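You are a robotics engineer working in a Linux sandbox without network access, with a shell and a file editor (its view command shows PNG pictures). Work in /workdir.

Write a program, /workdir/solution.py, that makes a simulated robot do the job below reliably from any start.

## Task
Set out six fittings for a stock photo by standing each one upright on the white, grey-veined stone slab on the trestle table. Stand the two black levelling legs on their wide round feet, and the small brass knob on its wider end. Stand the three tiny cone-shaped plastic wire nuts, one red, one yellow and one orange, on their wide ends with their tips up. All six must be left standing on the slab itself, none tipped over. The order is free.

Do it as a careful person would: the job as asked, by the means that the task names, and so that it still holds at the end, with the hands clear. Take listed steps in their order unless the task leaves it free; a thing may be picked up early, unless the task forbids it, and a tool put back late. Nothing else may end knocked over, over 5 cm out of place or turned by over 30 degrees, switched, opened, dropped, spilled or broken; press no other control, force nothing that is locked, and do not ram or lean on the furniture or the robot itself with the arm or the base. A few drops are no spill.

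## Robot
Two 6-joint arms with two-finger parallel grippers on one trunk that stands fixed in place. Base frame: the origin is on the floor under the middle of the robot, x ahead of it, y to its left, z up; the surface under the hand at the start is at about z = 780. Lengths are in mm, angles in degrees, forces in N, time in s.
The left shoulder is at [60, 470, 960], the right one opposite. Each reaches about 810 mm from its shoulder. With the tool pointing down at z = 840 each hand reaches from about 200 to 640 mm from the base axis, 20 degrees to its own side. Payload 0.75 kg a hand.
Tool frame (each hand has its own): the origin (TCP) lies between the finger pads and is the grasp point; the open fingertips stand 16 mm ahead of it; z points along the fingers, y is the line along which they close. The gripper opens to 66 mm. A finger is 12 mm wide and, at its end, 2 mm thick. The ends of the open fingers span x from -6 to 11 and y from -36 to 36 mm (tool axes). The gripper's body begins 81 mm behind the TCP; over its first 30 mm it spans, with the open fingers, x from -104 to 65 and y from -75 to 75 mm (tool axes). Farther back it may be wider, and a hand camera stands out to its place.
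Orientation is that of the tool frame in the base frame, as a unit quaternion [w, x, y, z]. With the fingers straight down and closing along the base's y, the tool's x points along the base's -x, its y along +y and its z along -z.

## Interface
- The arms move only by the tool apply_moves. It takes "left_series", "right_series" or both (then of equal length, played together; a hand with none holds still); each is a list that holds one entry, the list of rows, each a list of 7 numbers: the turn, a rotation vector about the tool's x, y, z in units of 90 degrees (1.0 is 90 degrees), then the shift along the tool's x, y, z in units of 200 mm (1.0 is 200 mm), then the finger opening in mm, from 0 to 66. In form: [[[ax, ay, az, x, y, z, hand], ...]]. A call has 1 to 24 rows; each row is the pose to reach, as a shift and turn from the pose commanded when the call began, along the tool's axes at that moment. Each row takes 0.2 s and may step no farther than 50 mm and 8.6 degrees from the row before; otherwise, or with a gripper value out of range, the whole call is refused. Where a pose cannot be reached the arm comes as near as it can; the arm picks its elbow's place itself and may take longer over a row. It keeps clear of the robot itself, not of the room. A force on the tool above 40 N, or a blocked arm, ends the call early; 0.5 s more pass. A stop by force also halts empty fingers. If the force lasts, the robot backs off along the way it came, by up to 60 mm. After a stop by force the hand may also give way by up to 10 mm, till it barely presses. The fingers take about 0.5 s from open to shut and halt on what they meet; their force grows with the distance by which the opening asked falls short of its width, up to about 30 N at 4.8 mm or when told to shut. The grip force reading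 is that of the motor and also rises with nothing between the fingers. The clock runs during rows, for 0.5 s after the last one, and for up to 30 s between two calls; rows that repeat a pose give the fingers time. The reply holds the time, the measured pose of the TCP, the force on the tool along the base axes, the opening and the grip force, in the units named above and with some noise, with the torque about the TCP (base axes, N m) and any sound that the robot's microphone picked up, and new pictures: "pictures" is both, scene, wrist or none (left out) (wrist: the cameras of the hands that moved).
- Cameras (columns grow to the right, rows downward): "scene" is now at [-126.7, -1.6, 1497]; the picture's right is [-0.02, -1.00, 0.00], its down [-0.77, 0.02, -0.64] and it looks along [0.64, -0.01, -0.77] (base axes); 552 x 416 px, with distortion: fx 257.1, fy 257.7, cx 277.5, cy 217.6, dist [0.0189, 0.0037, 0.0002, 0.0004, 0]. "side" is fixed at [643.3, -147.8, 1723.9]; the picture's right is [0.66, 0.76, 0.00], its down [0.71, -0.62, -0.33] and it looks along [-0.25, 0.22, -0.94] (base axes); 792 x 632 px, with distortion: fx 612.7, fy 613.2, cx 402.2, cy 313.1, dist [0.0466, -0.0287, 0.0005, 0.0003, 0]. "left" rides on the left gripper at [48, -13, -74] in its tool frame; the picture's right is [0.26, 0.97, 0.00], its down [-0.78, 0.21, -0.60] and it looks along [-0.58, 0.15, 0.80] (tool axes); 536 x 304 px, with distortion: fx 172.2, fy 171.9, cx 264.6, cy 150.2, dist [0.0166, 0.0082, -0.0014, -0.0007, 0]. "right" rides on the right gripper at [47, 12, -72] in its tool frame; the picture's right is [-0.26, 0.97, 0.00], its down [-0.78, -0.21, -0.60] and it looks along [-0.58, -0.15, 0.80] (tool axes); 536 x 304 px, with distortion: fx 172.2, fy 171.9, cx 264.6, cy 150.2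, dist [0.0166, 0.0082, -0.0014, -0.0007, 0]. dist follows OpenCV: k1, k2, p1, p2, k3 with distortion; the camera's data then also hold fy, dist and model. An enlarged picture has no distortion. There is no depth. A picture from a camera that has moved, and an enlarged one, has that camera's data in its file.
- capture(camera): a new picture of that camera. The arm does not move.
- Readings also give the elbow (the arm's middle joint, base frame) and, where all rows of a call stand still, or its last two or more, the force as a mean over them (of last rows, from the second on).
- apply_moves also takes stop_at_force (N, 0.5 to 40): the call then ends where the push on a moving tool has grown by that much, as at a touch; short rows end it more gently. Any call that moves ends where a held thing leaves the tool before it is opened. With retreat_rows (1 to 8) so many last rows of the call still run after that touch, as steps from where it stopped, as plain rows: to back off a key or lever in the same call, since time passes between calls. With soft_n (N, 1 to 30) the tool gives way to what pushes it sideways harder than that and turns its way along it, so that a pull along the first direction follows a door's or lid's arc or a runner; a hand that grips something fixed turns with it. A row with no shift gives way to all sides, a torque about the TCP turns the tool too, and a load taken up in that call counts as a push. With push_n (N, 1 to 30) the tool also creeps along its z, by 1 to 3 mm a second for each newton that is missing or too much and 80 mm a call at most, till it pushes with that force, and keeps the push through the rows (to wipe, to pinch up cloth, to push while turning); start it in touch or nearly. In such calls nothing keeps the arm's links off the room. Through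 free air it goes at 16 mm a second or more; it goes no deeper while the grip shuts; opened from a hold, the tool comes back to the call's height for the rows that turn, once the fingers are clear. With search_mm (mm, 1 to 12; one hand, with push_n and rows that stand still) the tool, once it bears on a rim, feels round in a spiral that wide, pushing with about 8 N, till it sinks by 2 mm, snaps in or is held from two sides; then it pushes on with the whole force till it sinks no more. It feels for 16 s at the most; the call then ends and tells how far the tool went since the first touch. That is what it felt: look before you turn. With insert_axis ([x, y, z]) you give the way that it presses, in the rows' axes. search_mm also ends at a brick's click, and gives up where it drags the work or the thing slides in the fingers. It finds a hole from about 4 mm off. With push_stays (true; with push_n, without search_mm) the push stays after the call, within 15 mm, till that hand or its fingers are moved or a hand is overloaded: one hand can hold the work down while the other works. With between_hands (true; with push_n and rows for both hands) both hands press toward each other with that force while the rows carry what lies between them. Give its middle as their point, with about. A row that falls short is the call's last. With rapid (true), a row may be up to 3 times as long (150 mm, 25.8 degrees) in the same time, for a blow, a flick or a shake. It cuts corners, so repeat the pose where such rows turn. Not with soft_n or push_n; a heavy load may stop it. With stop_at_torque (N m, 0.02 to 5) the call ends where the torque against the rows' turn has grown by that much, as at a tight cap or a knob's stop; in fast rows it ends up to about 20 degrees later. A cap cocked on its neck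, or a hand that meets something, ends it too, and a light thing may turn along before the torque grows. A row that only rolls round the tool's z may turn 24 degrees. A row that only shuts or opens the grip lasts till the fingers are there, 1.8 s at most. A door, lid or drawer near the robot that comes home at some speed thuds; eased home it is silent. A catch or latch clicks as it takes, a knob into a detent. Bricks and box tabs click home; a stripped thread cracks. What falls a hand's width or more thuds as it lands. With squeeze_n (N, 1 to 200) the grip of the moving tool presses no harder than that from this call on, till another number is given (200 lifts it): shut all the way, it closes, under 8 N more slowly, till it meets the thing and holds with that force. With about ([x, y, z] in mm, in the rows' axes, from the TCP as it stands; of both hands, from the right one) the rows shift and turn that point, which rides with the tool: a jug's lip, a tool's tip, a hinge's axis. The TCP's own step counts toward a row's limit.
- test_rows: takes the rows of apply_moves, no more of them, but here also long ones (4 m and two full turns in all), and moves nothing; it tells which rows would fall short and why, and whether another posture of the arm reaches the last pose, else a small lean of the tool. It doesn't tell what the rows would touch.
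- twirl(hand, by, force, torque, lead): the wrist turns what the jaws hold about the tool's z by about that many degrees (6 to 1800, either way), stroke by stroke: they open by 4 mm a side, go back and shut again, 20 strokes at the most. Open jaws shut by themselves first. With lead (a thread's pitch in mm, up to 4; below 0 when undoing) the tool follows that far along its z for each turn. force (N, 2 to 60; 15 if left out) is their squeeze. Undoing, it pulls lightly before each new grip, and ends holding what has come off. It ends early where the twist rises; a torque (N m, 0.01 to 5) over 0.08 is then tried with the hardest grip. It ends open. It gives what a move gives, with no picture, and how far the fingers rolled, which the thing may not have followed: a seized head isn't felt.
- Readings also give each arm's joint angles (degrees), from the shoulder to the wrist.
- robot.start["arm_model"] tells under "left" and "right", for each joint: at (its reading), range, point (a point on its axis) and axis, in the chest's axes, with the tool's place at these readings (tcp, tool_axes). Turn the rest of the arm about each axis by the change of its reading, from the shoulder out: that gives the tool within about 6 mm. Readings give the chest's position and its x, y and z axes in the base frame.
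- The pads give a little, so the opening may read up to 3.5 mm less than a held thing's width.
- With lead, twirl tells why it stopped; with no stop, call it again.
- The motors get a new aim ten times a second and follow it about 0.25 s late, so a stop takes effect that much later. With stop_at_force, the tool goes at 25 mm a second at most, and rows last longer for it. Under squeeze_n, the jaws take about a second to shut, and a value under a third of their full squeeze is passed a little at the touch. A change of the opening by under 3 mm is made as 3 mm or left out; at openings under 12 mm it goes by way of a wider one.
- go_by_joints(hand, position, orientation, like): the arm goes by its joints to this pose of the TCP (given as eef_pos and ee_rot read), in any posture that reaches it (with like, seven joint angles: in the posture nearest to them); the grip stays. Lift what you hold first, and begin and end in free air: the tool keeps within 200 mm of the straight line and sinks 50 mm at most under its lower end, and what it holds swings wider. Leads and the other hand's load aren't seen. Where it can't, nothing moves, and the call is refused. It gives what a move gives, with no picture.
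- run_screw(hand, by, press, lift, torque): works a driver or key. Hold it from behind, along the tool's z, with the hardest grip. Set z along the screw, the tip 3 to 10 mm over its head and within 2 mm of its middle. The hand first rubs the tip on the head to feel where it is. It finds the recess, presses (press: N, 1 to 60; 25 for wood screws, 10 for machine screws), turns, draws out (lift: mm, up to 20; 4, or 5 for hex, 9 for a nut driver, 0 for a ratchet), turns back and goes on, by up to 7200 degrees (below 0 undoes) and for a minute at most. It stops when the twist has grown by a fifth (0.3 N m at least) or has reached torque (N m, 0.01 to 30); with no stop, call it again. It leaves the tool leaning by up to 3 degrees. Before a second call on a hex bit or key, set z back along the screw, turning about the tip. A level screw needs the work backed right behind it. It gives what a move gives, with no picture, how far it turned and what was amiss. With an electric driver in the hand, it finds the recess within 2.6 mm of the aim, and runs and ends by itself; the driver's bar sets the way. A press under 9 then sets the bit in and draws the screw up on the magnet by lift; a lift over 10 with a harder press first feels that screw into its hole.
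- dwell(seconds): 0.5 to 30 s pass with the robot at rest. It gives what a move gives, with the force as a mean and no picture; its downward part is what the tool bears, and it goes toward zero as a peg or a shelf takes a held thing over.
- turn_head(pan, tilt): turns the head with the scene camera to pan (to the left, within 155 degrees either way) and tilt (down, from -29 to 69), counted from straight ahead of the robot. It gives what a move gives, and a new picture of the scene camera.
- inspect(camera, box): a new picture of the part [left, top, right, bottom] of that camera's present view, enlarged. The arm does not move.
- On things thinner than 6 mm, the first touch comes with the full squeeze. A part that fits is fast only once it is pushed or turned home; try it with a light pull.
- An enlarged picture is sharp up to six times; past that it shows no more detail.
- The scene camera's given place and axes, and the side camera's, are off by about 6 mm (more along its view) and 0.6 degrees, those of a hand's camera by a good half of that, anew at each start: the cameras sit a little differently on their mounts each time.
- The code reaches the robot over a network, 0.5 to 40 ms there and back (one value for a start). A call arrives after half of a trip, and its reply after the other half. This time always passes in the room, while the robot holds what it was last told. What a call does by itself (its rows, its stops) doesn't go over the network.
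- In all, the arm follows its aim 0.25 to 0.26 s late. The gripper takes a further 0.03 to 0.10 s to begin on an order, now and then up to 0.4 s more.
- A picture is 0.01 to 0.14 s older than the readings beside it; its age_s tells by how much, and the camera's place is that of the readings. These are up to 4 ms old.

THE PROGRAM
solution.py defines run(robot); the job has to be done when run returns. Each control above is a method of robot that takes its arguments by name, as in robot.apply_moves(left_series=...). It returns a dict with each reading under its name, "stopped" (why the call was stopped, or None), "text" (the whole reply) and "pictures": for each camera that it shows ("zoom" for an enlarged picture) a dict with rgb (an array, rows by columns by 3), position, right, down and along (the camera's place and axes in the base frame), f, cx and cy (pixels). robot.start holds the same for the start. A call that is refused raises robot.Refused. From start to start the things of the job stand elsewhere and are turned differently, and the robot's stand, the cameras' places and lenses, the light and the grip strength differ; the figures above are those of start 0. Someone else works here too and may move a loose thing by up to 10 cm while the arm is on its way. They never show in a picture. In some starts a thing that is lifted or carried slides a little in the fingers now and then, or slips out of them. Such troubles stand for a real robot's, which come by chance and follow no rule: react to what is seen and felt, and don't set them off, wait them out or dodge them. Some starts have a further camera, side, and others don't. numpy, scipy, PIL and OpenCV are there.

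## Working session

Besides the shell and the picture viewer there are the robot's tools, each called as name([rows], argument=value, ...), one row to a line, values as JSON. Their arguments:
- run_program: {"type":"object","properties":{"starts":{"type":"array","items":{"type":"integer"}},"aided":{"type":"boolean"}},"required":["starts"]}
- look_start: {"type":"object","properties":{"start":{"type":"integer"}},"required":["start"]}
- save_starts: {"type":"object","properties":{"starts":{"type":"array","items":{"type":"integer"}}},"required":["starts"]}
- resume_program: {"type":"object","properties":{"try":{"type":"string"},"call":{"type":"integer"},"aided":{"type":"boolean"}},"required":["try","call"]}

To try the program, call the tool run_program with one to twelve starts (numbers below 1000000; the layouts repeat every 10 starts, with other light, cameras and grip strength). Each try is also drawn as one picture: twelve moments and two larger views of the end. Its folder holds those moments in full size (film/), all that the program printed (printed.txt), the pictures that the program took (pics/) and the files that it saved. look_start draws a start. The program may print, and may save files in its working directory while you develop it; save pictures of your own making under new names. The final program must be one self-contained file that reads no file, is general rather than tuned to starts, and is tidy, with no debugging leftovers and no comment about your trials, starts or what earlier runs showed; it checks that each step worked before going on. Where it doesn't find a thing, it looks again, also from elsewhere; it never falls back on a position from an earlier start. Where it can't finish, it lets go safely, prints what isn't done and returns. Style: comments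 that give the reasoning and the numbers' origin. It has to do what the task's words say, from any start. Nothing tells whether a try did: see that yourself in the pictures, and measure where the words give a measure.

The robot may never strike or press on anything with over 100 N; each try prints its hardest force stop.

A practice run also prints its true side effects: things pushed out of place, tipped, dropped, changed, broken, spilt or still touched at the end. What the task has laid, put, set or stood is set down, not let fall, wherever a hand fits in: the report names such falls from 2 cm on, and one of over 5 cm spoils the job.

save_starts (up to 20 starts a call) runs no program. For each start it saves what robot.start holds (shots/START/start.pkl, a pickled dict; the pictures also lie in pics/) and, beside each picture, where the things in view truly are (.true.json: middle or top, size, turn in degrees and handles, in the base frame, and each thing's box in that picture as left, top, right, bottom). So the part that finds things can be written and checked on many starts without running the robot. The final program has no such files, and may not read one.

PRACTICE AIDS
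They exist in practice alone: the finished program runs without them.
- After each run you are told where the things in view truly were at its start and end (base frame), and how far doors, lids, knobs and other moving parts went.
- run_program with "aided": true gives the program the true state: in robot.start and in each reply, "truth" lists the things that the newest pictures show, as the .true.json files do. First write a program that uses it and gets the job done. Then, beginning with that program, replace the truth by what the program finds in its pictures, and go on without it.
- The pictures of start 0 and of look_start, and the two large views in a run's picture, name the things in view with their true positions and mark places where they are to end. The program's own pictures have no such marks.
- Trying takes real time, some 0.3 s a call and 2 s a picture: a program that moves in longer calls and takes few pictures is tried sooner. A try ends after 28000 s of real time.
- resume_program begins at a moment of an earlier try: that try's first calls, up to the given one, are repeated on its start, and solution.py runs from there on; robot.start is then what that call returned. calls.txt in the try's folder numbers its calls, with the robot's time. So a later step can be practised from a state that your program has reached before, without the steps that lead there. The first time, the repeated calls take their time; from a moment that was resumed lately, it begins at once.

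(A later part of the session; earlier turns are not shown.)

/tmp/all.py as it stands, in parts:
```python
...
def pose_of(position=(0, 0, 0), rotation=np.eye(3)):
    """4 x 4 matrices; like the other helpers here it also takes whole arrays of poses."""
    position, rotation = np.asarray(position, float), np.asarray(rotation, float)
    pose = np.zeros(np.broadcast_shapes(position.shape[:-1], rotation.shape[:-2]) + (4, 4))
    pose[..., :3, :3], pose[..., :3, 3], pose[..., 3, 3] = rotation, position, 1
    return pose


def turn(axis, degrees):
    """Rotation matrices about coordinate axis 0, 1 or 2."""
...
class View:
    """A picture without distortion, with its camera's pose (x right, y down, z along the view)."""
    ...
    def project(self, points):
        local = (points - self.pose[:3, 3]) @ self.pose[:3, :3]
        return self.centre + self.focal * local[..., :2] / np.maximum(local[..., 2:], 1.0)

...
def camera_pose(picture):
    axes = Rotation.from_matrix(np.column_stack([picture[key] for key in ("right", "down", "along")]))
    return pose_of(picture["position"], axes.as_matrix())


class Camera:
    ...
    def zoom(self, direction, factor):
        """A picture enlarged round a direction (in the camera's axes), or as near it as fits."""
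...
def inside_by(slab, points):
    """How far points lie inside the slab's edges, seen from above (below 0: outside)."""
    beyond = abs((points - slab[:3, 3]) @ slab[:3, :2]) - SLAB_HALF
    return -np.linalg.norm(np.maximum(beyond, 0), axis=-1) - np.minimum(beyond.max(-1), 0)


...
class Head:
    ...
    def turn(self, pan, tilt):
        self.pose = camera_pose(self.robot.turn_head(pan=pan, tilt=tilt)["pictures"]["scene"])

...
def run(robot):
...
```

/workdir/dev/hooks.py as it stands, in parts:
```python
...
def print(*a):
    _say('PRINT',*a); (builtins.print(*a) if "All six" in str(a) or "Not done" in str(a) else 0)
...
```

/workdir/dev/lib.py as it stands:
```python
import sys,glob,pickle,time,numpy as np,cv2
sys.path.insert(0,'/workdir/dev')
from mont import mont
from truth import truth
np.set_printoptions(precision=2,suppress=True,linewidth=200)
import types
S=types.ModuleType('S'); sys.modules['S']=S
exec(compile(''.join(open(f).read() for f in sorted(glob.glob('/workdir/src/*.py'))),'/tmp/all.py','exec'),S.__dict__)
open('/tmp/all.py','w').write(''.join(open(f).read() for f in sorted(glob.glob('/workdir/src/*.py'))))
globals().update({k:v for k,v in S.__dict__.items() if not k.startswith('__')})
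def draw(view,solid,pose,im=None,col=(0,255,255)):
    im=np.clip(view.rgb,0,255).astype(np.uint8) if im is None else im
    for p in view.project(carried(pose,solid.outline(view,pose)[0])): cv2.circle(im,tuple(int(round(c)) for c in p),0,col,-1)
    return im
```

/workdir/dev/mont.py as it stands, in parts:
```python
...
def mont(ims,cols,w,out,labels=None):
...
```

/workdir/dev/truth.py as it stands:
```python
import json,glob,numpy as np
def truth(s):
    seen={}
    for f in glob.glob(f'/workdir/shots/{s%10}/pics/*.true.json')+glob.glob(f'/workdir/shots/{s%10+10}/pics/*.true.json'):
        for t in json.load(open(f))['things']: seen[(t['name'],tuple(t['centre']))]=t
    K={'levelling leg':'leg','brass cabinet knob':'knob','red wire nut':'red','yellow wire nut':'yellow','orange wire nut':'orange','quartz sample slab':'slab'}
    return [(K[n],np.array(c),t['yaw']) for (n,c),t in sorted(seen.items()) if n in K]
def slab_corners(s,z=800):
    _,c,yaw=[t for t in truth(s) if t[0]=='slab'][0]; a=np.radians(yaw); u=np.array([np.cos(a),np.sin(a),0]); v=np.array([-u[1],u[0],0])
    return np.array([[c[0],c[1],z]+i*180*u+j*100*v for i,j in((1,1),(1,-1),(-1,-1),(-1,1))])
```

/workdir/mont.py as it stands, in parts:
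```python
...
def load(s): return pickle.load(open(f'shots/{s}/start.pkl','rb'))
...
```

run_program(starts=[2000,3111,4222,5333,6444,7555,8666,9777,10888,11999])

```text
start 2000: the program ran to its end; ended at 330 s after 311 calls; force stops 0; side effects: none; picture: runs/031_start2000/film.png
truly, at the start (base frame, mm): levelling leg middle [432.0, 266.0, 825.0], turned 84.0 degrees; quartz sample slab middle [613.0, 82.0, 790.0], turned -83.0 degrees; levelling leg middle [638.0, 380.0, 825.0], turned -98.0 degrees; brass cabinet knob middle [525.0, -192.0, 794.0], turned -102.0 degrees; red wire nut middle [463.0, 133.0, 792.0], turned 146.0 degrees; yellow wire nut middle [435.0, 20.0, 792.0], turned -162.0 degrees; orange wire nut middle [427.0, -58.0, 792.0], turned 23.0 degrees; safety nose middle [519.0, 536.0, 810.0], slid to -0.0 (shut 0.0, open 6.0); magazine slide middle [390.0, 569.0, 816.0], slid to 0.0 (shut 0.0, open 125.0); strip of brads middle [419.0, 570.0, 810.0], turned 90.0 degrees; nailer magazine middle [410.0, 569.0, 795.0], slid to -0.0 (shut 0.0, open 0.0); magazine catch middle [324.0, 581.0, 816.0], turned to -0.0 degrees (shut 0.0, open 90.0)
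truly, at the end (base frame, mm): levelling leg middle [586.0, 95.0, 845.0], turned 71.0 degrees; quartz sample slab middle [613.0, 82.0, 790.0], turned -83.0 degrees; levelling leg middle [623.0, 193.0, 845.0], turned -113.0 degrees; brass cabinet knob middle [571.0, -63.0, 814.0], turned -74.0 degrees; red wire nut middle [534.0, 217.0, 812.0], turned 152.0 degrees; yellow wire nut middle [543.0, 157.0, 812.0], turned 150.0 degrees; orange wire nut middle [558.0, 7.0, 812.0], turned -17.0 degrees; magazine slide middle [390.0, 569.0, 816.0], slid to 0.0 (shut 0.0, open 125.0); strip of brads middle [419.0, 570.0, 810.0], turned 90.0 degrees; magazine catch middle [324.0, 581.0, 816.0], turned to -0.0 degrees (shut 0.0, open 90.0); air hose coupler middle [348.0, 700.0, 854.0], turned -90.0 degrees; air coupler lock sleeve middle [348.0, 700.0, 853.0], turned to 0.0 degrees (shut 0.0, open 60.0); safety nose middle [519.0, 536.0, 810.0], slid to -0.0 (shut 0.0, open 6.0); nailer magazine middle [410.0, 569.0, 795.0], slid to -0.0 (shut 0.0, open 0.0); nailer trigger middle [466.0, 660.0, 809.0], slid to -0.0 (shut 0.0, open 6.0); brad nailer middle [439.0, 638.0, 808.0], turned -90.0 degrees
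truly, parts that move: safety nose slides from 0 (shut) to 6 (open) mm: -0 at the start, -0 to -0 on the way, -0 at the end; magazine slide slides from 0 (shut) to 125 (open) mm: 0 at the start, 0 to 0 on the way, 0 at the end; nailer magazine slides from 0 (shut) to 0 (open) mm: -0 at the start, -0 to -0 on the way, -0 at the end; magazine catch turns from 0 (shut) to 90 (open) degrees: -0 at the start, -0 to -0 on the way, -0 at the end; air coupler lock sleeve turns from 0 (shut) to 60 (open) degrees: 0 at the start, 0 to 0 on the way, 0 at the end; nailer trigger slides from 0 (shut) to 6 (open) mm: -0 at the start, -0 to -0 on the way, -0 at the end; orbit sander switch turns from -25 (shut) to 25 (open) degrees: -25 at the start, -25 to -25 on the way, -25 at the end; orbit sander battery latch turns from 0 (shut) to 22 (open) degrees: 0 at the start, 0 to 0 on the way, 0 at the end
All six fittings stand on the slab.

start 3111: the program ran to its end; ended at 320 s after 307 calls; force stops 0; side effects: none; picture: runs/031_start3111/film.png
truly, at the start (base frame, mm): levelling leg middle [341.0, 26.0, 825.0], turned -173.0 degrees; quartz sample slab middle [577.0, 62.0, 790.0], turned 89.0 degrees; levelling leg middle [369.0, 323.0, 825.0], turned 177.0 degrees; brass cabinet knob middle [436.0, -55.0, 794.0], turned 159.0 degrees; red wire nut middle [418.0, 73.0, 792.0], turned 20.0 degrees; yellow wire nut middle [340.0, -115.0, 792.0], turned -130.0 degrees; orange wire nut middle [384.0, -179.0, 792.0], turned -46.0 degrees
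truly, at the end (base frame, mm): levelling leg middle [550.0, 65.0, 845.0], turned -156.0 degrees; quartz sample slab middle [577.0, 62.0, 790.0], turned 89.0 degrees; levelling leg middle [587.0, 174.0, 845.0], turned 171.0 degrees; brass cabinet knob middle [518.0, -16.0, 814.0], turned -173.0 degrees; red wire nut middle [515.0, 132.0, 812.0], turned -37.0 degrees; yellow wire nut middle [527.0, -70.0, 812.0], turned -140.0 degrees; orange wire nut middle [617.0, -76.0, 812.0], turned -140.0 degrees; air hose coupler middle [348.0, 650.0, 854.0], turned -90.0 degrees; air coupler lock sleeve middle [348.0, 650.0, 853.0], turned to 0.0 degrees (shut 0.0, open 60.0); magazine slide middle [390.0, 519.0, 816.0], slid to 0.0 (shut 0.0, open 125.0); strip of brads middle [419.0, 520.0, 810.0], turned 90.0 degrees; magazine catch middle [324.0, 531.0, 816.0], turned to -0.0 degrees (shut 0.0, open 90.0); nailer trigger middle [466.0, 610.0, 809.0], slid to -0.0 (shut 0.0, open 6.0); nailer magazine middle [410.0, 519.0, 795.0], slid to -0.0 (shut 0.0, open 0.0); brad nailer middle [439.0, 588.0, 808.0], turned -90.0 degrees; spare strip of brads middle [634.0, 350.0, 782.0], turned -180.0 degrees
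truly, parts that move: air coupler lock sleeve turns from 0 (shut) to 60 (open) degrees: 0 at the start, 0 to 0 on the way, 0 at the end; magazine slide slides from 0 (shut) to 125 (open) mm: 0 at the start, 0 to 0 on the way, 0 at the end; magazine catch turns from 0 (shut) to 90 (open) degrees: -0 at the start, -0 to -0 on the way, -0 at the end; nailer trigger slides from 0 (shut) to 6 (open) mm: -0 at the start, -0 to -0 on the way, -0 at the end; nailer magazine slides from 0 (shut) to 0 (open) mm: -0 at the start, -0 to -0 on the way, -0 at the end; safety nose slides from 0 (shut) to 6 (open) mm: -0 at the start, -0 to -0 on the way, -0 at the end; orbit sander battery latch turns from 0 (shut) to 22 (open) degrees: 0 at the start, 0 to 0 on the way, 0 at the end; orbit sander switch turns from -25 (shut) to 25 (open) degrees: -25 at the start, -25 to -25 on the way, -25 at the end
All six fittings stand on the slab.

start 4222: the program ran to its end; ended at 346 s after 324 calls; force stops 0; side effects: none; picture: runs/031_start4222/film.png
truly, at the start (base frame, mm): levelling leg middle [359.0, 257.0, 825.0], turned 26.0 degrees; quartz sample slab middle [640.0, 60.0, 790.0], turned 90.0 degrees; levelling leg middle [422.0, 356.0, 825.0], turned -153.0 degrees; brass cabinet knob middle [457.0, -225.0, 794.0], turned -100.0 degrees; red wire nut middle [513.0, 195.0, 792.0], turned 48.0 degrees; yellow wire nut middle [555.0, -193.0, 792.0], turned 138.0 degrees; orange wire nut middle [335.0, -53.0, 792.0], turned -56.0 degrees; spare strip of brads middle [700.0, 360.0, 782.0], turned -180.0 degrees; safety nose middle [519.0, 586.0, 810.0], slid to -0.0 (shut 0.0, open 6.0)
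truly, at the end (base frame, mm): levelling leg middle [614.0, 60.0, 845.0], turned -61.0 degrees; quartz sample slab middle [640.0, 60.0, 790.0], turned 90.0 degrees; levelling leg middle [617.0, 169.0, 845.0], turned 176.0 degrees; brass cabinet knob middle [581.0, -19.0, 814.0], turned 1.0 degrees; red wire nut middle [564.0, 218.0, 812.0], turned -26.0 degrees; yellow wire nut middle [578.0, -72.0, 812.0], turned -144.0 degrees; orange wire nut middle [579.0, 114.0, 812.0], turned -13.0 degrees; magazine slide middle [390.0, 619.0, 816.0], slid to 0.0 (shut 0.0, open 125.0); strip of brads middle [419.0, 620.0, 810.0], turned 90.0 degrees; safety nose middle [519.0, 586.0, 810.0], slid to -0.0 (shut 0.0, open 6.0); magazine catch middle [324.0, 631.0, 816.0], turned to -0.0 degrees (shut 0.0, open 90.0); nailer magazine middle [410.0, 619.0, 795.0], slid to -0.0 (shut 0.0, open 0.0); air hose coupler middle [348.0, 750.0, 854.0], turned -90.0 degrees; air coupler lock sleeve middle [348.0, 750.0, 853.0], turned to 0.0 degrees (shut 0.0, open 60.0); nailer trigger middle [466.0, 710.0, 809.0], slid to -0.0 (shut 0.0, open 6.0); brad nailer middle [439.0, 688.0, 808.0], turned -90.0 degrees
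truly, parts that move: safety nose slides from 0 (shut) to 6 (open) mm: -0 at the start, -0 to -0 on the way, -0 at the end; magazine slide slides from 0 (shut) to 125 (open) mm: 0 at the start, 0 to 0 on the way, 0 at the end; magazine catch turns from 0 (shut) to 90 (open) degrees: -0 at the start, -0 to -0 on the way, -0 at the end; nailer magazine slides from 0 (shut) to 0 (open) mm: -0 at the start, -0 to -0 on the way, -0 at the end; air coupler lock sleeve turns from 0 (shut) to 60 (open) degrees: 0 at the start, 0 to 0 on the way, 0 at the end; nailer trigger slides from 0 (shut) to 6 (open) mm: -0 at the start, -0 to -0 on the way, -0 at the end; orbit sander battery latch turns from 0 (shut) to 22 (open) degrees: 0 at the start, 0 to 0 on the way, 0 at the end; orbit sander switch turns from -25 (shut) to 25 (open) degrees: -25 at the start, -25 to -25 on the way, -25 at the end
All six fittings stand on the slab.

start 5333: the program ran to its end; ended at 400 s after 365 calls; force stops 0; side effects: none; picture: runs/031_start5333/film.png
truly, at the start (base frame, mm): levelling leg middle [434.0, 77.0, 825.0], turned 59.0 degrees; quartz sample slab middle [663.0, 97.0, 790.0], turned 92.0 degrees; levelling leg middle [419.0, 275.0, 825.0], turned 160.0 degrees; brass cabinet knob middle [563.0, -219.0, 794.0], turned 3.0 degrees; red wire nut middle [325.0, 38.0, 792.0], turned -16.0 degrees; yellow wire nut middle [438.0, -120.0, 792.0], turned 13.0 degrees; orange wire nut middle [324.0, -103.0, 792.0], turned -116.0 degrees
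truly, at the end (base frame, mm): levelling leg middle [635.0, 94.0, 845.0], turned -12.0 degrees; quartz sample slab middle [663.0, 97.0, 790.0], turned 92.0 degrees; levelling leg middle [663.0, 200.0, 845.0], turned 76.0 degrees; brass cabinet knob middle [610.0, -45.0, 814.0], turned -55.0 degrees; red wire nut middle [594.0, 237.0, 812.0], turned -4.0 degrees; yellow wire nut middle [588.0, 25.0, 812.0], turned 44.0 degrees; orange wire nut middle [600.0, 146.0, 812.0], turned -32.0 degrees; magazine slide middle [390.0, 569.0, 816.0], slid to 0.0 (shut 0.0, open 125.0); magazine catch middle [324.0, 581.0, 816.0], turned to -0.0 degrees (shut 0.0, open 90.0); air hose coupler middle [348.0, 700.0, 854.0], turned -90.0 degrees; air coupler lock sleeve middle [348.0, 700.0, 853.0], turned to 0.0 degrees (shut 0.0, open 60.0); safety nose middle [519.0, 536.0, 810.0], slid to -0.0 (shut 0.0, open 6.0); nailer magazine middle [409.0, 569.0, 795.0], slid to -0.0 (shut 0.0, open 0.0); nailer trigger middle [466.0, 660.0, 809.0], slid to -0.0 (shut 0.0, open 6.0); brad nailer middle [439.0, 638.0, 808.0], turned -90.0 degrees
truly, parts that move: magazine slide slides from 0 (shut) to 125 (open) mm: 0 at the start, 0 to 0 on the way, 0 at the end; magazine catch turns from 0 (shut) to 90 (open) degrees: -0 at the start, -0 to -0 on the way, -0 at the end; air coupler lock sleeve turns from 0 (shut) to 60 (open) degrees: 0 at the start, 0 to 0 on the way, 0 at the end; safety nose slides from 0 (shut) to 6 (open) mm: -0 at the start, -0 to -0 on the way, -0 at the end; nailer magazine slides from 0 (shut) to 0 (open) mm: -0 at the start, -0 to -0 on the way, -0 at the end; nailer trigger slides from 0 (shut) to 6 (open) mm: -0 at the start, -0 to -0 on the way, -0 at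 the end; orbit sander battery latch turns from 0 (shut) to 22 (open) degrees: 0 at the start, 0 to 0 on the way, 0 at the end; orbit sander switch turns from -25 (shut) to 25 (open) degrees: -25 at the start, -25 to -25 on the way, -25 at the end
the levelling leg is no longer before the fingers
the fingers missed the yellow wire nut
All six fittings stand on the slab.

start 6444: the program ran to its end; ended at 376 s after 348 calls; force stops 0; side effects: none; picture: runs/031_start6444/film.png
truly, at the start (base frame, mm): levelling leg middle [419.0, 132.0, 825.0], turned -33.0 degrees; quartz sample slab middle [659.0, 84.0, 790.0], turned -93.0 degrees; levelling leg middle [504.0, 330.0, 825.0], turned 114.0 degrees; brass cabinet knob middle [589.0, -171.0, 794.0], turned 78.0 degrees; red wire nut middle [488.0, 143.0, 792.0], turned -61.0 degrees; yellow wire nut middle [386.0, -124.0, 792.0], turned -54.0 degrees; orange wire nut middle [409.0, -17.0, 792.0], turned -171.0 degrees
truly, at the end (base frame, mm): levelling leg middle [615.0, 56.0, 845.0], turned 59.0 degrees; quartz sample slab middle [659.0, 84.0, 790.0], turned -93.0 degrees; levelling leg middle [621.0, 166.0, 845.0], turned 97.0 degrees; brass cabinet knob middle [595.0, -8.0, 814.0], turned 150.0 degrees; red wire nut middle [667.0, 229.0, 812.0], turned -46.0 degrees; yellow wire nut middle [589.0, -57.0, 812.0], turned -142.0 degrees; orange wire nut middle [605.0, 230.0, 812.0], turned 158.0 degrees; magazine slide middle [440.0, 619.0, 816.0], slid to 0.0 (shut 0.0, open 125.0); magazine catch middle [374.0, 631.0, 816.0], turned to -0.0 degrees (shut 0.0, open 90.0); strip of brads middle [469.0, 620.0, 810.0], turned 90.0 degrees; nailer magazine middle [460.0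, 619.0, 795.0], slid to -0.0 (shut 0.0, open 0.0); air hose coupler middle [398.0, 750.0, 854.0], turned -90.0 degrees; air coupler lock sleeve middle [398.0, 750.0, 853.0], turned to 0.0 degrees (shut 0.0, open 60.0); safety nose middle [569.0, 586.0, 810.0], slid to -0.0 (shut 0.0, open 6.0); nailer trigger middle [516.0, 710.0, 809.0], slid to -0.0 (shut 0.0, open 6.0); brad nailer middle [489.0, 688.0, 808.0], turned -90.0 degrees
truly, parts that move: magazine slide slides from 0 (shut) to 125 (open) mm: 0 at the start, 0 to 0 on the way, 0 at the end; magazine catch turns from 0 (shut) to 90 (open) degrees: -0 at the start, -0 to -0 on the way, -0 at the end; nailer magazine slides from 0 (shut) to 0 (open) mm: -0 at the start, -0 to -0 on the way, -0 at the end; air coupler lock sleeve turns from 0 (shut) to 60 (open) degrees: 0 at the start, 0 to 0 on the way, 0 at the end; safety nose slides from 0 (shut) to 6 (open) mm: -0 at the start, -0 to -0 on the way, -0 at the end; nailer trigger slides from 0 (shut) to 6 (open) mm: -0 at the start, -0 to -0 on the way, -0 at the end; orbit sander battery latch turns from 0 (shut) to 22 (open) degrees: 0 at the start, 0 to 0 on the way, 0 at the end; orbit sander switch turns from -25 (shut) to 25 (open) degrees: -25 at the start, -25 to -25 on the way, -25 at the end
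the levelling leg is no longer before the fingers
All six fittings stand on the slab.

start 7555: the program ran to its end; ended at 338 s after 317 calls; force stops 0; side effects: none; picture: runs/031_start7555/film.png
truly, at the start (base frame, mm): levelling leg middle [493.0, 318.0, 825.0], turned 101.0 degrees; quartz sample slab middle [640.0, 182.0, 790.0], turned 90.0 degrees; levelling leg middle [349.0, 380.0, 825.0], turned 102.0 degrees; brass cabinet knob middle [505.0, -103.0, 794.0], turned -12.0 degrees; red wire nut middle [369.0, 233.0, 792.0], turned -111.0 degrees; yellow wire nut middle [356.0, 26.0, 792.0], turned -132.0 degrees; orange wire nut middle [311.0, 62.0, 792.0], turned -49.0 degrees; magazine slide middle [389.0, 619.0, 816.0], slid to 0.0 (shut 0.0, open 125.0); safety nose middle [519.0, 586.0, 810.0], slid to -0.0 (shut 0.0, open 6.0); strip of brads middle [419.0, 620.0, 810.0], turned 90.0 degrees; magazine catch middle [324.0, 631.0, 816.0], turned to -0.0 degrees (shut 0.0, open 90.0); nailer magazine middle [409.0, 619.0, 795.0], slid to -0.0 (shut 0.0, open 0.0)
truly, at the end (base frame, mm): levelling leg middle [615.0, 152.0, 845.0], turned 90.0 degrees; quartz sample slab middle [640.0, 182.0, 790.0], turned 90.0 degrees; levelling leg middle [682.0, 305.0, 845.0], turned 12.0 degrees; brass cabinet knob middle [614.0, 59.0, 814.0], turned 23.0 degrees; red wire nut middle [579.0, 324.0, 812.0], turned -16.0 degrees; yellow wire nut middle [592.0, 280.0, 812.0], turned -40.0 degrees; orange wire nut middle [594.0, 232.0, 812.0], turned -24.0 degrees; magazine slide middle [389.0, 619.0, 816.0], slid to 0.0 (shut 0.0, open 125.0); strip of brads middle [419.0, 620.0, 810.0], turned 90.0 degrees; safety nose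 middle [519.0, 586.0, 810.0], slid to -0.0 (shut 0.0, open 6.0); magazine catch middle [324.0, 631.0, 816.0], turned to -0.0 degrees (shut 0.0, open 90.0); nailer magazine middle [409.0, 619.0, 795.0], slid to -0.0 (shut 0.0, open 0.0); air hose coupler middle [348.0, 750.0, 854.0], turned -90.0 degrees; air coupler lock sleeve middle [348.0, 750.0, 853.0], turned to 0.0 degrees (shut 0.0, open 60.0); nailer trigger middle [466.0, 710.0, 809.0], slid to -0.0 (shut 0.0, open 6.0); brad nailer middle [439.0, 688.0, 808.0], turned -90.0 degrees
truly, parts that move: magazine slide slides from 0 (shut) to 125 (open) mm: 0 at the start, 0 to 0 on the way, 0 at the end; safety nose slides from 0 (shut) to 6 (open) mm: -0 at the start, -0 to -0 on the way, -0 at the end; magazine catch turns from 0 (shut) to 90 (open) degrees: -0 at the start, -0 to -0 on the way, -0 at the end; nailer magazine slides from 0 (shut) to 0 (open) mm: -0 at the start, -0 to -0 on the way, -0 at the end; air coupler lock sleeve turns from 0 (shut) to 60 (open) degrees: 0 at the start, 0 to 0 on the way, 0 at the end; nailer trigger slides from 0 (shut) to 6 (open) mm: -0 at the start, -0 to -0 on the way, -0 at the end; orbit sander battery latch turns from 0 (shut) to 22 (open) degrees: 0 at the start, 0 to 0 on the way, 0 at the end; orbit sander switch turns from -25 (shut) to 25 (open) degrees: -25 at the start, -25 to -25 on the way, -25 at the end
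All six fittings stand on the slab.

start 8666: the program ran to its end; ended at 331 s after 322 calls; force stops 0; side effects: none; picture: runs/031_start8666/film.png
truly, at the start (base frame, mm): levelling leg middle [438.0, 57.0, 825.0], turned -155.0 degrees; quartz sample slab middle [640.0, 64.0, 790.0], turned 90.0 degrees; levelling leg middle [421.0, 347.0, 825.0], turned 160.0 degrees; brass cabinet knob middle [645.0, -202.0, 794.0], turned -70.0 degrees; red wire nut middle [470.0, -62.0, 792.0], turned -30.0 degrees; yellow wire nut middle [393.0, -181.0, 792.0], turned -48.0 degrees; orange wire nut middle [504.0, -12.0, 792.0], turned 12.0 degrees; spare strip of brads middle [700.0, 364.0, 782.0], turned -180.0 degrees
truly, at the end (base frame, mm): levelling leg middle [613.0, 159.0, 845.0], turned -143.0 degrees; quartz sample slab middle [640.0, 64.0, 790.0], turned 90.0 degrees; levelling leg middle [595.0, 50.0, 845.0], turned 50.0 degrees; brass cabinet knob middle [617.0, -61.0, 814.0], turned -75.0 degrees; red wire nut middle [569.0, -92.0, 812.0], turned 35.0 degrees; yellow wire nut middle [576.0, -6.0, 812.0], turned -138.0 degrees; orange wire nut middle [577.0, 208.0, 812.0], turned -23.0 degrees; magazine slide middle [390.0, 619.0, 816.0], slid to 0.0 (shut 0.0, open 125.0); strip of brads middle [419.0, 620.0, 810.0], turned 90.0 degrees; safety nose middle [519.0, 586.0, 810.0], slid to -0.0 (shut 0.0, open 6.0); magazine catch middle [324.0, 631.0, 816.0], turned to -0.0 degrees (shut 0.0, open 90.0); nailer magazine middle [410.0, 619.0, 795.0], slid to -0.0 (shut 0.0, open 0.0); air hose coupler middle [348.0, 750.0, 854.0], turned -90.0 degrees; air coupler lock sleeve middle [348.0, 750.0, 853.0], turned to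 0.0 degrees (shut 0.0, open 60.0); nailer trigger middle [466.0, 710.0, 809.0], slid to -0.0 (shut 0.0, open 6.0); brad nailer middle [439.0, 688.0, 808.0], turned -90.0 degrees
truly, parts that move: magazine slide slides from 0 (shut) to 125 (open) mm: 0 at the start, 0 to 0 on the way, 0 at the end; safety nose slides from 0 (shut) to 6 (open) mm: -0 at the start, -0 to -0 on the way, -0 at the end; magazine catch turns from 0 (shut) to 90 (open) degrees: -0 at the start, -0 to -0 on the way, -0 at the end; nailer magazine slides from 0 (shut) to 0 (open) mm: -0 at the start, -0 to -0 on the way, -0 at the end; air coupler lock sleeve turns from 0 (shut) to 60 (open) degrees: 0 at the start, 0 to 0 on the way, 0 at the end; nailer trigger slides from 0 (shut) to 6 (open) mm: -0 at the start, -0 to -0 on the way, -0 at the end; orbit sander battery latch turns from 0 (shut) to 22 (open) degrees: 0 at the start, 0 to 0 on the way, 0 at the end
All six fittings stand on the slab.

start 9777: the program ran to its end; ended at 353 s after 318 calls; force stops 0; side effects: none; picture: runs/031_start9777/film.png
truly, at the start (base frame, mm): levelling leg middle [372.0, 230.0, 825.0], turned 49.0 degrees; quartz sample slab middle [588.0, 97.0, 790.0], turned 85.0 degrees; levelling leg middle [438.0, 455.0, 825.0], turned 107.0 degrees; brass cabinet knob middle [554.0, -188.0, 794.0], turned 157.0 degrees; red wire nut middle [422.0, 120.0, 792.0], turned 16.0 degrees; yellow wire nut middle [449.0, -143.0, 792.0], turned 28.0 degrees; orange wire nut middle [324.0, 71.0, 792.0], turned -176.0 degrees; magazine slide middle [390.0, 569.0, 816.0], slid to 0.0 (shut 0.0, open 125.0); nailer magazine middle [409.0, 569.0, 795.0], slid to -0.0 (shut 0.0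, open 0.0); magazine catch middle [324.0, 581.0, 816.0], turned to -0.0 degrees (shut 0.0, open 90.0); spare strip of brads middle [652.0, 400.0, 782.0], turned -180.0 degrees; nailer trigger middle [466.0, 660.0, 809.0], slid to -0.0 (shut 0.0, open 6.0); brad nailer middle [439.0, 638.0, 808.0], turned -90.0 degrees; air hose coupler middle [348.0, 700.0, 854.0], turned -90.0 degrees; air coupler lock sleeve middle [348.0, 700.0, 853.0], turned to 0.0 degrees (shut 0.0, open 60.0)
truly, at the end (base frame, mm): levelling leg middle [541.0, 54.0, 845.0], turned 24.0 degrees; quartz sample slab middle [588.0, 97.0, 790.0], turned 85.0 degrees; levelling leg middle [640.0, 217.0, 845.0], turned 67.0 degrees; brass cabinet knob middle [620.0, -30.0, 814.0], turned -124.0 degrees; red wire nut middle [547.0, 151.0, 812.0], turned -33.0 degrees; yellow wire nut middle [529.0, -30.0, 812.0], turned 42.0 degrees; orange wire nut middle [538.0, 243.0, 812.0], turned 154.0 degrees; magazine slide middle [390.0, 569.0, 816.0], slid to 0.0 (shut 0.0, open 125.0); magazine catch middle [324.0, 581.0, 816.0], turned to -0.0 degrees (shut 0.0, open 90.0); air hose coupler middle [348.0, 700.0, 854.0], turned -90.0 degrees; air coupler lock sleeve middle [348.0, 700.0, 853.0], turned to 0.0 degrees (shut 0.0, open 60.0); nailer magazine middle [409.0, 569.0, 795.0], slid to -0.0 (shut 0.0, open 0.0); nailer trigger middle [466.0, 660.0, 809.0], slid to -0.0 (shut 0.0, open 6.0); brad nailer middle [439.0, 638.0, 808.0], turned -90.0 degrees; spare strip of brads middle [652.0, 400.0, 782.0], turned -180.0 degrees
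truly, parts that move: magazine slide slides from 0 (shut) to 125 (open) mm: 0 at the start, 0 to 0 on the way, 0 at the end; nailer magazine slides from 0 (shut) to 0 (open) mm: -0 at the start, -0 to -0 on the way, -0 at the end; magazine catch turns from 0 (shut) to 90 (open) degrees: -0 at the start, -0 to -0 on the way, -0 at the end; nailer trigger slides from 0 (shut) to 6 (open) mm: -0 at the start, -0 to -0 on the way, -0 at the end; air coupler lock sleeve turns from 0 (shut) to 60 (open) degrees: 0 at the start, 0 to 0 on the way, 0 at the end; safety nose slides from 0 (shut) to 6 (open) mm: -0 at the start, -0 to -0 on the way, -0 at the end; orbit sander battery latch turns from 0 (shut) to 22 (open) degrees: 0 at the start, 0 to 0 on the way, 0 at the end; orbit sander switch turns from -25 (shut) to 25 (open) degrees: -25 at the start, -25 to -25 on the way, -25 at the end
All six fittings stand on the slab.

start 10888: the program ran to its end; ended at 356 s after 324 calls; force stops 0; side effects: none; picture: runs/031_start10888/film.png
truly, at the start (base frame, mm): levelling leg middle [366.0, 64.0, 825.0], turned 76.0 degrees; quartz sample slab middle [661.0, -86.0, 790.0], turned 84.0 degrees; levelling leg middle [476.0, 187.0, 825.0], turned -98.0 degrees; brass cabinet knob middle [536.0, -375.0, 794.0], turned -108.0 degrees; red wire nut middle [469.0, -261.0, 792.0], turned 137.0 degrees; yellow wire nut middle [490.0, -359.0, 792.0], turned 148.0 degrees; orange wire nut middle [345.0, -185.0, 792.0], turned 163.0 degrees; magazine slide middle [390.0, 419.0, 816.0], slid to 0.0 (shut 0.0, open 125.0); strip of brads middle [419.0, 420.0, 810.0], turned 90.0 degrees; safety nose middle [519.0, 386.0, 810.0], slid to -0.0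 (shut 0.0, open 6.0); magazine catch middle [324.0, 431.0, 816.0], turned to -0.0 degrees (shut 0.0, open 90.0); nailer magazine middle [410.0, 419.0, 795.0], slid to -0.0 (shut 0.0, open 0.0); spare strip of brads middle [700.0, 163.0, 782.0], turned -180.0 degrees
truly, at the end (base frame, mm): levelling leg middle [671.0, -198.0, 845.0], turned 38.0 degrees; quartz sample slab middle [661.0, -86.0, 790.0], turned 84.0 degrees; levelling leg middle [628.0, 41.0, 845.0], turned 178.0 degrees; brass cabinet knob middle [606.0, -52.0, 814.0], turned -167.0 degrees; red wire nut middle [595.0, -118.0, 812.0], turned -146.0 degrees; yellow wire nut middle [584.0, -224.0, 812.0], turned -155.0 degrees; orange wire nut middle [591.0, -164.0, 812.0], turned -150.0 degrees; air hose coupler middle [348.0, 550.0, 854.0], turned -90.0 degrees; air coupler lock sleeve middle [348.0, 550.0, 853.0], turned to 0.0 degrees (shut 0.0, open 60.0); nailer trigger middle [466.0, 510.0, 809.0], slid to -0.0 (shut 0.0, open 6.0); brad nailer middle [439.0, 488.0, 808.0], turned -90.0 degrees; magazine slide middle [390.0, 419.0, 816.0], slid to 0.0 (shut 0.0, open 125.0); strip of brads middle [419.0, 420.0, 810.0], turned 90.0 degrees; magazine catch middle [324.0, 431.0, 816.0], turned to -0.0 degrees (shut 0.0, open 90.0); nailer magazine middle [410.0, 419.0, 795.0], slid to -0.0 (shut 0.0, open 0.0); safety nose middle [519.0, 386.0, 810.0], slid to -0.0 (shut 0.0, open 6.0)
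truly, parts that move: magazine slide slides from 0 (shut) to 125 (open) mm: 0 at the start, 0 to 0 on the way, 0 at the end; safety nose slides from 0 (shut) to 6 (open) mm: -0 at the start, -0 to -0 on the way, -0 at the end; magazine catch turns from 0 (shut) to 90 (open) degrees: -0 at the start, -0 to -0 on the way, -0 at the end; nailer magazine slides from 0 (shut) to 0 (open) mm: -0 at the start, -0 to -0 on the way, -0 at the end; air coupler lock sleeve turns from 0 (shut) to 60 (open) degrees: 0 at the start, 0 to 0 on the way, 0 at the end; nailer trigger slides from 0 (shut) to 6 (open) mm: -0 at the start, -0 to -0 on the way, -0 at the end; orbit sander battery latch turns from 0 (shut) to 22 (open) degrees: 0 at the start, 0 to 0 on the way, 0 at the end
All six fittings stand on the slab.

start 11999: the program ran to its end; ended at 363 s after 348 calls; force stops 0; side effects: none; picture: runs/031_start11999/film.png
truly, at the start (base frame, mm): levelling leg middle [410.0, 333.0, 825.0], turned 145.0 degrees; quartz sample slab middle [573.0, 150.0, 790.0], turned 90.0 degrees; levelling leg middle [336.0, 485.0, 825.0], turned 174.0 degrees; brass cabinet knob middle [404.0, -115.0, 794.0], turned 179.0 degrees; red wire nut middle [325.0, 176.0, 792.0], turned -108.0 degrees; yellow wire nut middle [438.0, -20.0, 792.0], turned 74.0 degrees; orange wire nut middle [356.0, -90.0, 792.0], turned -83.0 degrees; spare strip of brads middle [633.0, 450.0, 782.0], turned -180.0 degrees; safety nose middle [519.0, 586.0, 810.0], slid to -0.0 (shut 0.0, open 6.0); magazine slide middle [389.0, 619.0, 816.0], slid to 0.0 (shut 0.0, open 125.0); strip of brads middle [419.0, 620.0, 810.0], turned 90.0 degrees; nailer magazine middle [409.0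, 619.0, 795.0], slid to -0.0 (shut 0.0, open 0.0); magazine catch middle [324.0, 631.0, 816.0], turned to -0.0 degrees (shut 0.0, open 90.0)
truly, at the end (base frame, mm): levelling leg middle [548.0, 259.0, 845.0], turned 136.0 degrees; quartz sample slab middle [573.0, 150.0, 790.0], turned 90.0 degrees; levelling leg middle [614.0, 182.0, 845.0], turned -128.0 degrees; brass cabinet knob middle [565.0, 75.0, 814.0], turned -168.0 degrees; red wire nut middle [528.0, 188.0, 812.0], turned -76.0 degrees; yellow wire nut middle [510.0, 5.0, 812.0], turned 50.0 degrees; orange wire nut middle [513.0, 143.0, 812.0], turned -36.0 degrees; magazine slide middle [389.0, 619.0, 816.0], slid to 0.0 (shut 0.0, open 125.0); strip of brads middle [419.0, 620.0, 810.0], turned 90.0 degrees; safety nose middle [519.0, 586.0, 810.0], slid to -0.0 (shut 0.0, open 6.0); magazine catch middle [324.0, 631.0, 816.0], turned to -0.0 degrees (shut 0.0, open 90.0); nailer magazine middle [409.0, 619.0, 795.0], slid to -0.0 (shut 0.0, open 0.0); air hose coupler middle [348.0, 750.0, 854.0], turned -90.0 degrees; air coupler lock sleeve middle [348.0, 750.0, 853.0], turned to 0.0 degrees (shut 0.0, open 60.0); nailer trigger middle [466.0, 710.0, 809.0], slid to -0.0 (shut 0.0, open 6.0); brad nailer middle [439.0, 688.0, 808.0], turned -90.0 degrees
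truly, parts that move: safety nose slides from 0 (shut) to 6 (open) mm: -0 at the start, -0 to -0 on the way, -0 at the end; magazine slide slides from 0 (shut) to 125 (open) mm: 0 at the start, 0 to 0 on the way, 0 at the end; nailer magazine slides from 0 (shut) to 0 (open) mm: -0 at the start, -0 to -0 on the way, -0 at the end; magazine catch turns from 0 (shut) to 90 (open) degrees: -0 at the start, -0 to -0 on the way, -0 at the end; air coupler lock sleeve turns from 0 (shut) to 60 (open) degrees: 0 at the start, 0 to 0 on the way, 0 at the end; nailer trigger slides from 0 (shut) to 6 (open) mm: -0 at the start, -0 to -0 on the way, -0 at the end; orbit sander battery latch turns from 0 (shut) to 22 (open) degrees: 0 at the start, 0 to 0 on the way, 0 at the end; orbit sander switch turns from -25 (shut) to 25 (open) degrees: -25 at the start, -25 to -25 on the way, -25 at the end
stopped in row 6 (left hand): the held thing left the tool; the commanded pose is now the measured one
All six fittings stand on the slab.
```

```bash
cd /workdir && md5sum solution.py && ls runs/031_start5333 runs/031_start5333/film && ls runs/031_start5333/pics | tail -14 && cat runs/031_start5333/pics/$(ls runs/031_start5333/pics | grep json | tail -1) | head -c 700; echo; cat dev/mont.py
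```

```text
b243d101c4c0deeb38500b8d21f411b9  solution.py
runs/031_start5333:
calls.txt
film
film.png
pics
printed.txt
solution.py

runs/031_start5333/film:
00_0s.png
01_23s.png
02_55s.png
03_73s.png
04_96s.png
05_128s.png
06_154s.png
07_199s.png
08_237s.png
09_281s.png
10_352s.png
11_400s.png
394_zoom.json
394_zoom.png
395_zoom.json
395_zoom.png
396_zoom.json
396_zoom.png
397_zoom.json
397_zoom.png
398_zoom.json
398_zoom.png
399_zoom.json
399_zoom.png
400_zoom.json
400_zoom.png
{"position": [-124.2, 0.2, 1500.6], "right": [0.0023, -1.0, 0.0], "down": [-0.7424, -0.0017, -0.67], "along": [0.67, 0.0016, -0.7424], "f": 1007.8, "cx": -288.2, "cy": 58.7, "age_s": 0.049}
import sys,cv2,numpy as np
def mont(ims,cols,w,out,labels=None):
    t=[]
    for i,im in enumerate(ims):
        if isinstance(im,str):
            lab=im.split('/')[-1][:-4]; im=cv2.imread(im)
        else: lab=str(i) if labels is None else labels[i]; im=np.ascontiguousarray(im[...,::-1]) if im.ndim==3 else cv2.cvtColor(im,cv2.COLOR_GRAY2BGR)
        im=cv2.resize(im,(w,int(im.shape[0]*w/im.shape[1])),interpolation=cv2.INTER_AREA if w<im.shape[1] else cv2.INTER_CUBIC)
        cv2.putText(im,lab,(3,12),0,0.45,(0,255,0),1); t.append(im)
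    rows=[]
    for i in range(0,len(t),cols):
        r=t[i:i+cols]; h=max(a.shape[0] for a in r)
        r=[cv2.copyMakeBorder(a,0,h-a.shape[0],0,0,0) for a in r]+[np.zeros((h,w,3),np.uint8)]*(cols-len(r))
        rows.append(np.hstack(r))
    cv2.imwrite(out,np.vstack(rows))
if __name__=='__main__':
    mont(sys.argv[3:],int(sys.argv[1]),int(sys.argv[2]),'/tmp/m.png')
```

```bash
cd /workdir/dev && cat > t_end.py <<'E'
from lib import *
import json
END={2000:((613,82,-83),[(586,95),(623,193),(571,-63),(534,217),(543,157),(558,7)]),
3111:((577,62,89),[(550,65),(587,174),(518,-16),(515,132),(527,-70),(617,-76)]),
4222:((640,60,90),[(614,60),(617,169),(581,-19),(564,218),(578,-72),(579,114)]),
5333:((663,97,92),[(635,94),(663,200),(610,-45),(594,237),(588,25),(600,146)]),
6444:((659,84,-93),[(615,56),(621,166),(595,-8),(667,229),(589,-57),(605,230)]),
7555:((640,182,90),[(615,152),(682,305),(614,59),(579,324),(592,280),(594,232)]),
8666:((640,64,90),[(613,159),(595,50),(617,-61),(569,-92),(576,-6),(577,208)]),
9777:((588,97,85),[(541,54),(640,217),(620,-30),(547,151),(529,-30),(538,243)]),
10888:((661,-86,84),[(671,-198),(628,41),(606,-52),(595,-118),(584,-224),(591,-164)]),
11999:((573,150,90),[(548,259),(614,182),(565,75),(528,188),(510,5),(513,143)])}
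ims=[]
for s,((x,y,h),P) in END.items():
    slab=pose_of((x,y,800),turn(2,h))
    print(s,'rim to slab edge',(inside_by(slab,np.c_[P,np.full(6,800)])-[30,30,15.5,11,11,11]).round())
    d=f'/workdir/runs/031_start{s}/pics/'; V=[]
    for j in sorted(glob.glob(d+'*zoom.json'))[::-1]:
        c=json.load(open(j))
        if c['position'][2]<1400:
            if V: break
            continue
        V.append(View(cv2.imread(j[:-4]+'png')[...,::-1],camera_pose(c),c['f'],(c['cx'],c['cy'])))
        if len(V)==8: break
    v=V[0]; z=1.6; o=v.project(np.array([x,y,830.]))-v.centre-np.array([240,135]); im=np.zeros((432,768,3),np.uint8)
    for v in V[::-1]:
        M=np.c_[np.eye(2)/z*v.focal/V[0].focal,v.centre+o*v.focal/V[0].focal]
        w=lambda a:cv2.warpAffine(a,M,(768,432),flags=cv2.INTER_CUBIC|cv2.WARP_INVERSE_MAP)
        m=w(np.ones(v.rgb.shape[:2],np.float32))>0.999; m=cv2.erode(m.astype(np.uint8),np.ones((7,7)))>0; im[m]=np.clip(w(v.rgb),0,255)[m]
    ims.append(im)
mont(ims,3,640,'/tmp/m.png',[str(s) for s in END])
E
python3 t_end.py
```

```text
2000 rim to slab edge [45. 41. 25. 25. 29. 25.]
3111 rim to slab edge [43. 38. 27. 26. 36. 32.]
4222 rim to slab edge [44. 41. 26. 11. 27. 28.]
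5333 rim to slab edge [42. 47. 24. 25. 12. 28.]
6444 rim to slab edge [28. 28. 25. 24. 25. 26.]
7555 rim to slab edge [45. 27. 42. 27. 41. 43.]
8666 rim to slab edge [43. 25. 40. 13. 25. 25.]
9777 rim to slab edge [27. 26. 41. 43. 37. 26.]
10888 rim to slab edge [40. 24. 26. 27. 24. 28.]
11999 rim to slab edge [41. 29. 76. 44. 24. 29.]
```

View /tmp/m.png

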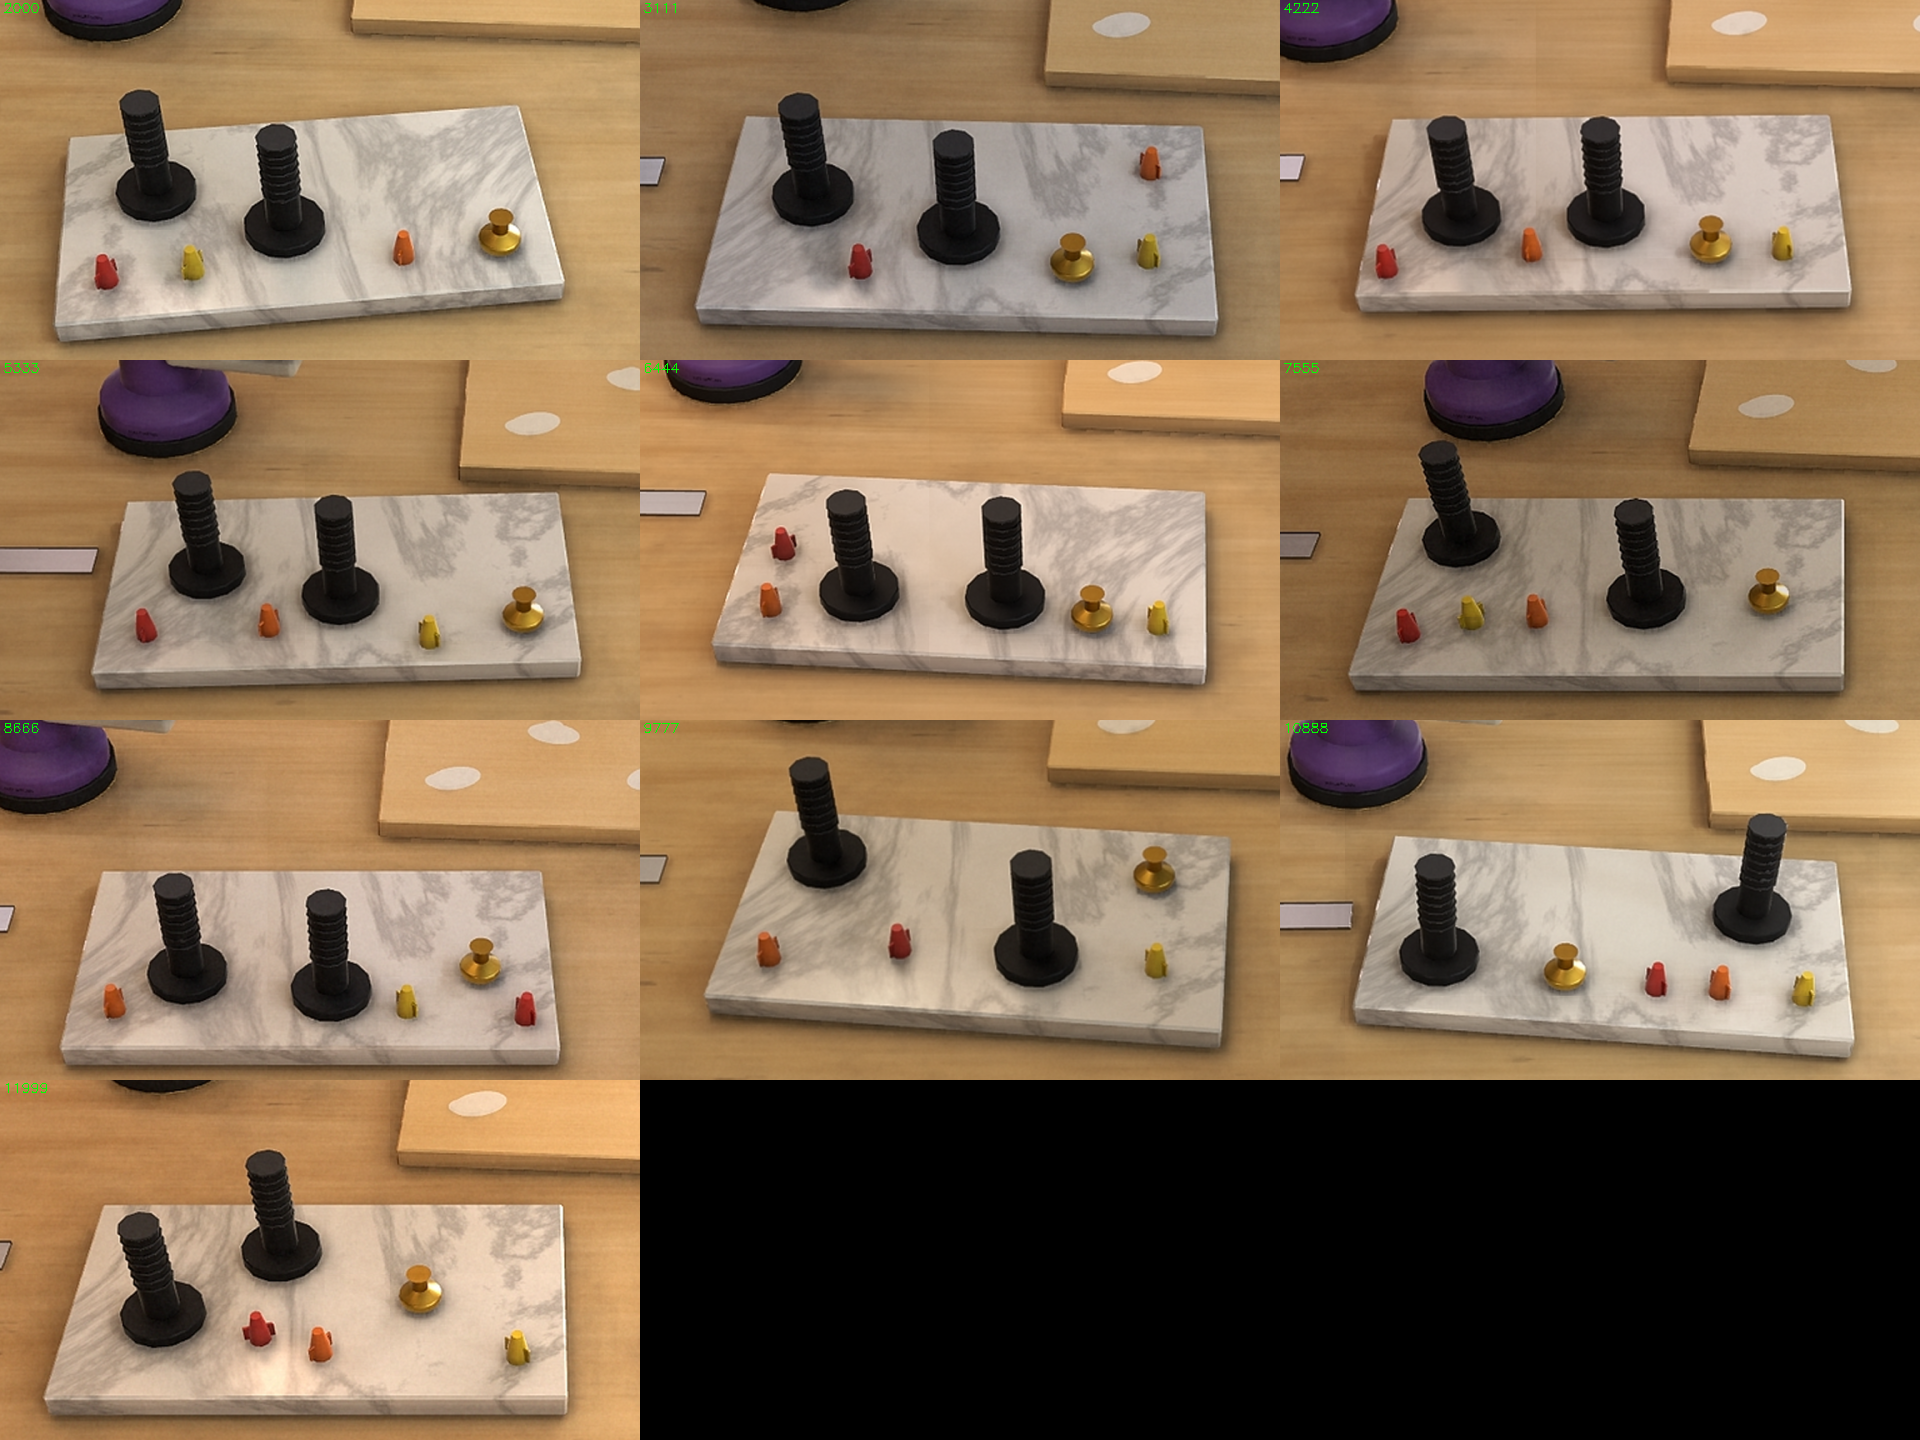

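```bash
cd /workdir && head -c 600 runs/031_start11999/calls.txt; echo; grep -n -iE "left the|stop" runs/031_start11999/calls.txt | cut -c1-200 | head; cat > dev/t_last.py <<'E'
from lib import *
import json
ims=[];lab=[]
for s in (11999,5333,6444):
    d=f'/workdir/runs/031_start{s}/pics/'; J=sorted(glob.glob(d+'*zoom.json')); C=[json.load(open(j)) for j in J]
    head=[c['position'][2]>1400 for c in C]; run=[]
    for j,c,h in zip(J,C,head):
        if not h: run.append(j.split('/')[-1][:3])
        elif run: print(s,len(run),run[0],run[-1]); run=[]
E
cd dev && python3 t_last.py
```

```text
1 0.1 s inspect
2 0.1 s inspect
3 1.4 s turn_head
4 2.9 s go_by_joints
5 5.0 s go_by_joints
6 5.0 s inspect
7 5.1 s inspect
8 5.1 s inspect
9 5.1 s inspect
10 5.2 s inspect
11 5.2 s inspect
12 5.2 s inspect
13 5.3 s inspect
14 11.2 s go_by_joints
15 11.3 s inspect
16 11.3 s inspect
17 13.0 s go_by_joints
18 13.0 s inspect
19 13.0 s inspect
20 13.1 s inspect
21 13.1 s inspect
22 13.1 s inspect
23 13.2 s inspect
24 13.2 s inspect
25 13.2 s inspect
26 19.7 s go_by_joints
27 19.7 s inspect
28 19.8 s inspect
29 21.6 s go_by_joints
30 21.6 s inspect
31 21.6 s inspect
32 21.6 s inspect
33 21.7 s insp
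11999 2 001 002
11999 2 016 017
11999 2 029 030
11999 12 043 087
11999 12 100 139
11999 12 153 191
11999 20 204 258
11999 4 270 277
11999 12 294 333
11999 9 345 374
5333 2 001 002
5333 2 016 017
5333 2 029 030
5333 17 043 094
5333 2 107 109
5333 12 124 164
5333 17 177 224
5333 4 237 243
5333 12 259 296
5333 9 309 340
5333 12 353 391
6444 2 001 002
6444 2 016 017
6444 2 029 030
6444 18 042 098
6444 4 112 122
6444 17 136 185
6444 10 198 235
6444 10 247 280
6444 12 293 329
6444 10 342 374
```

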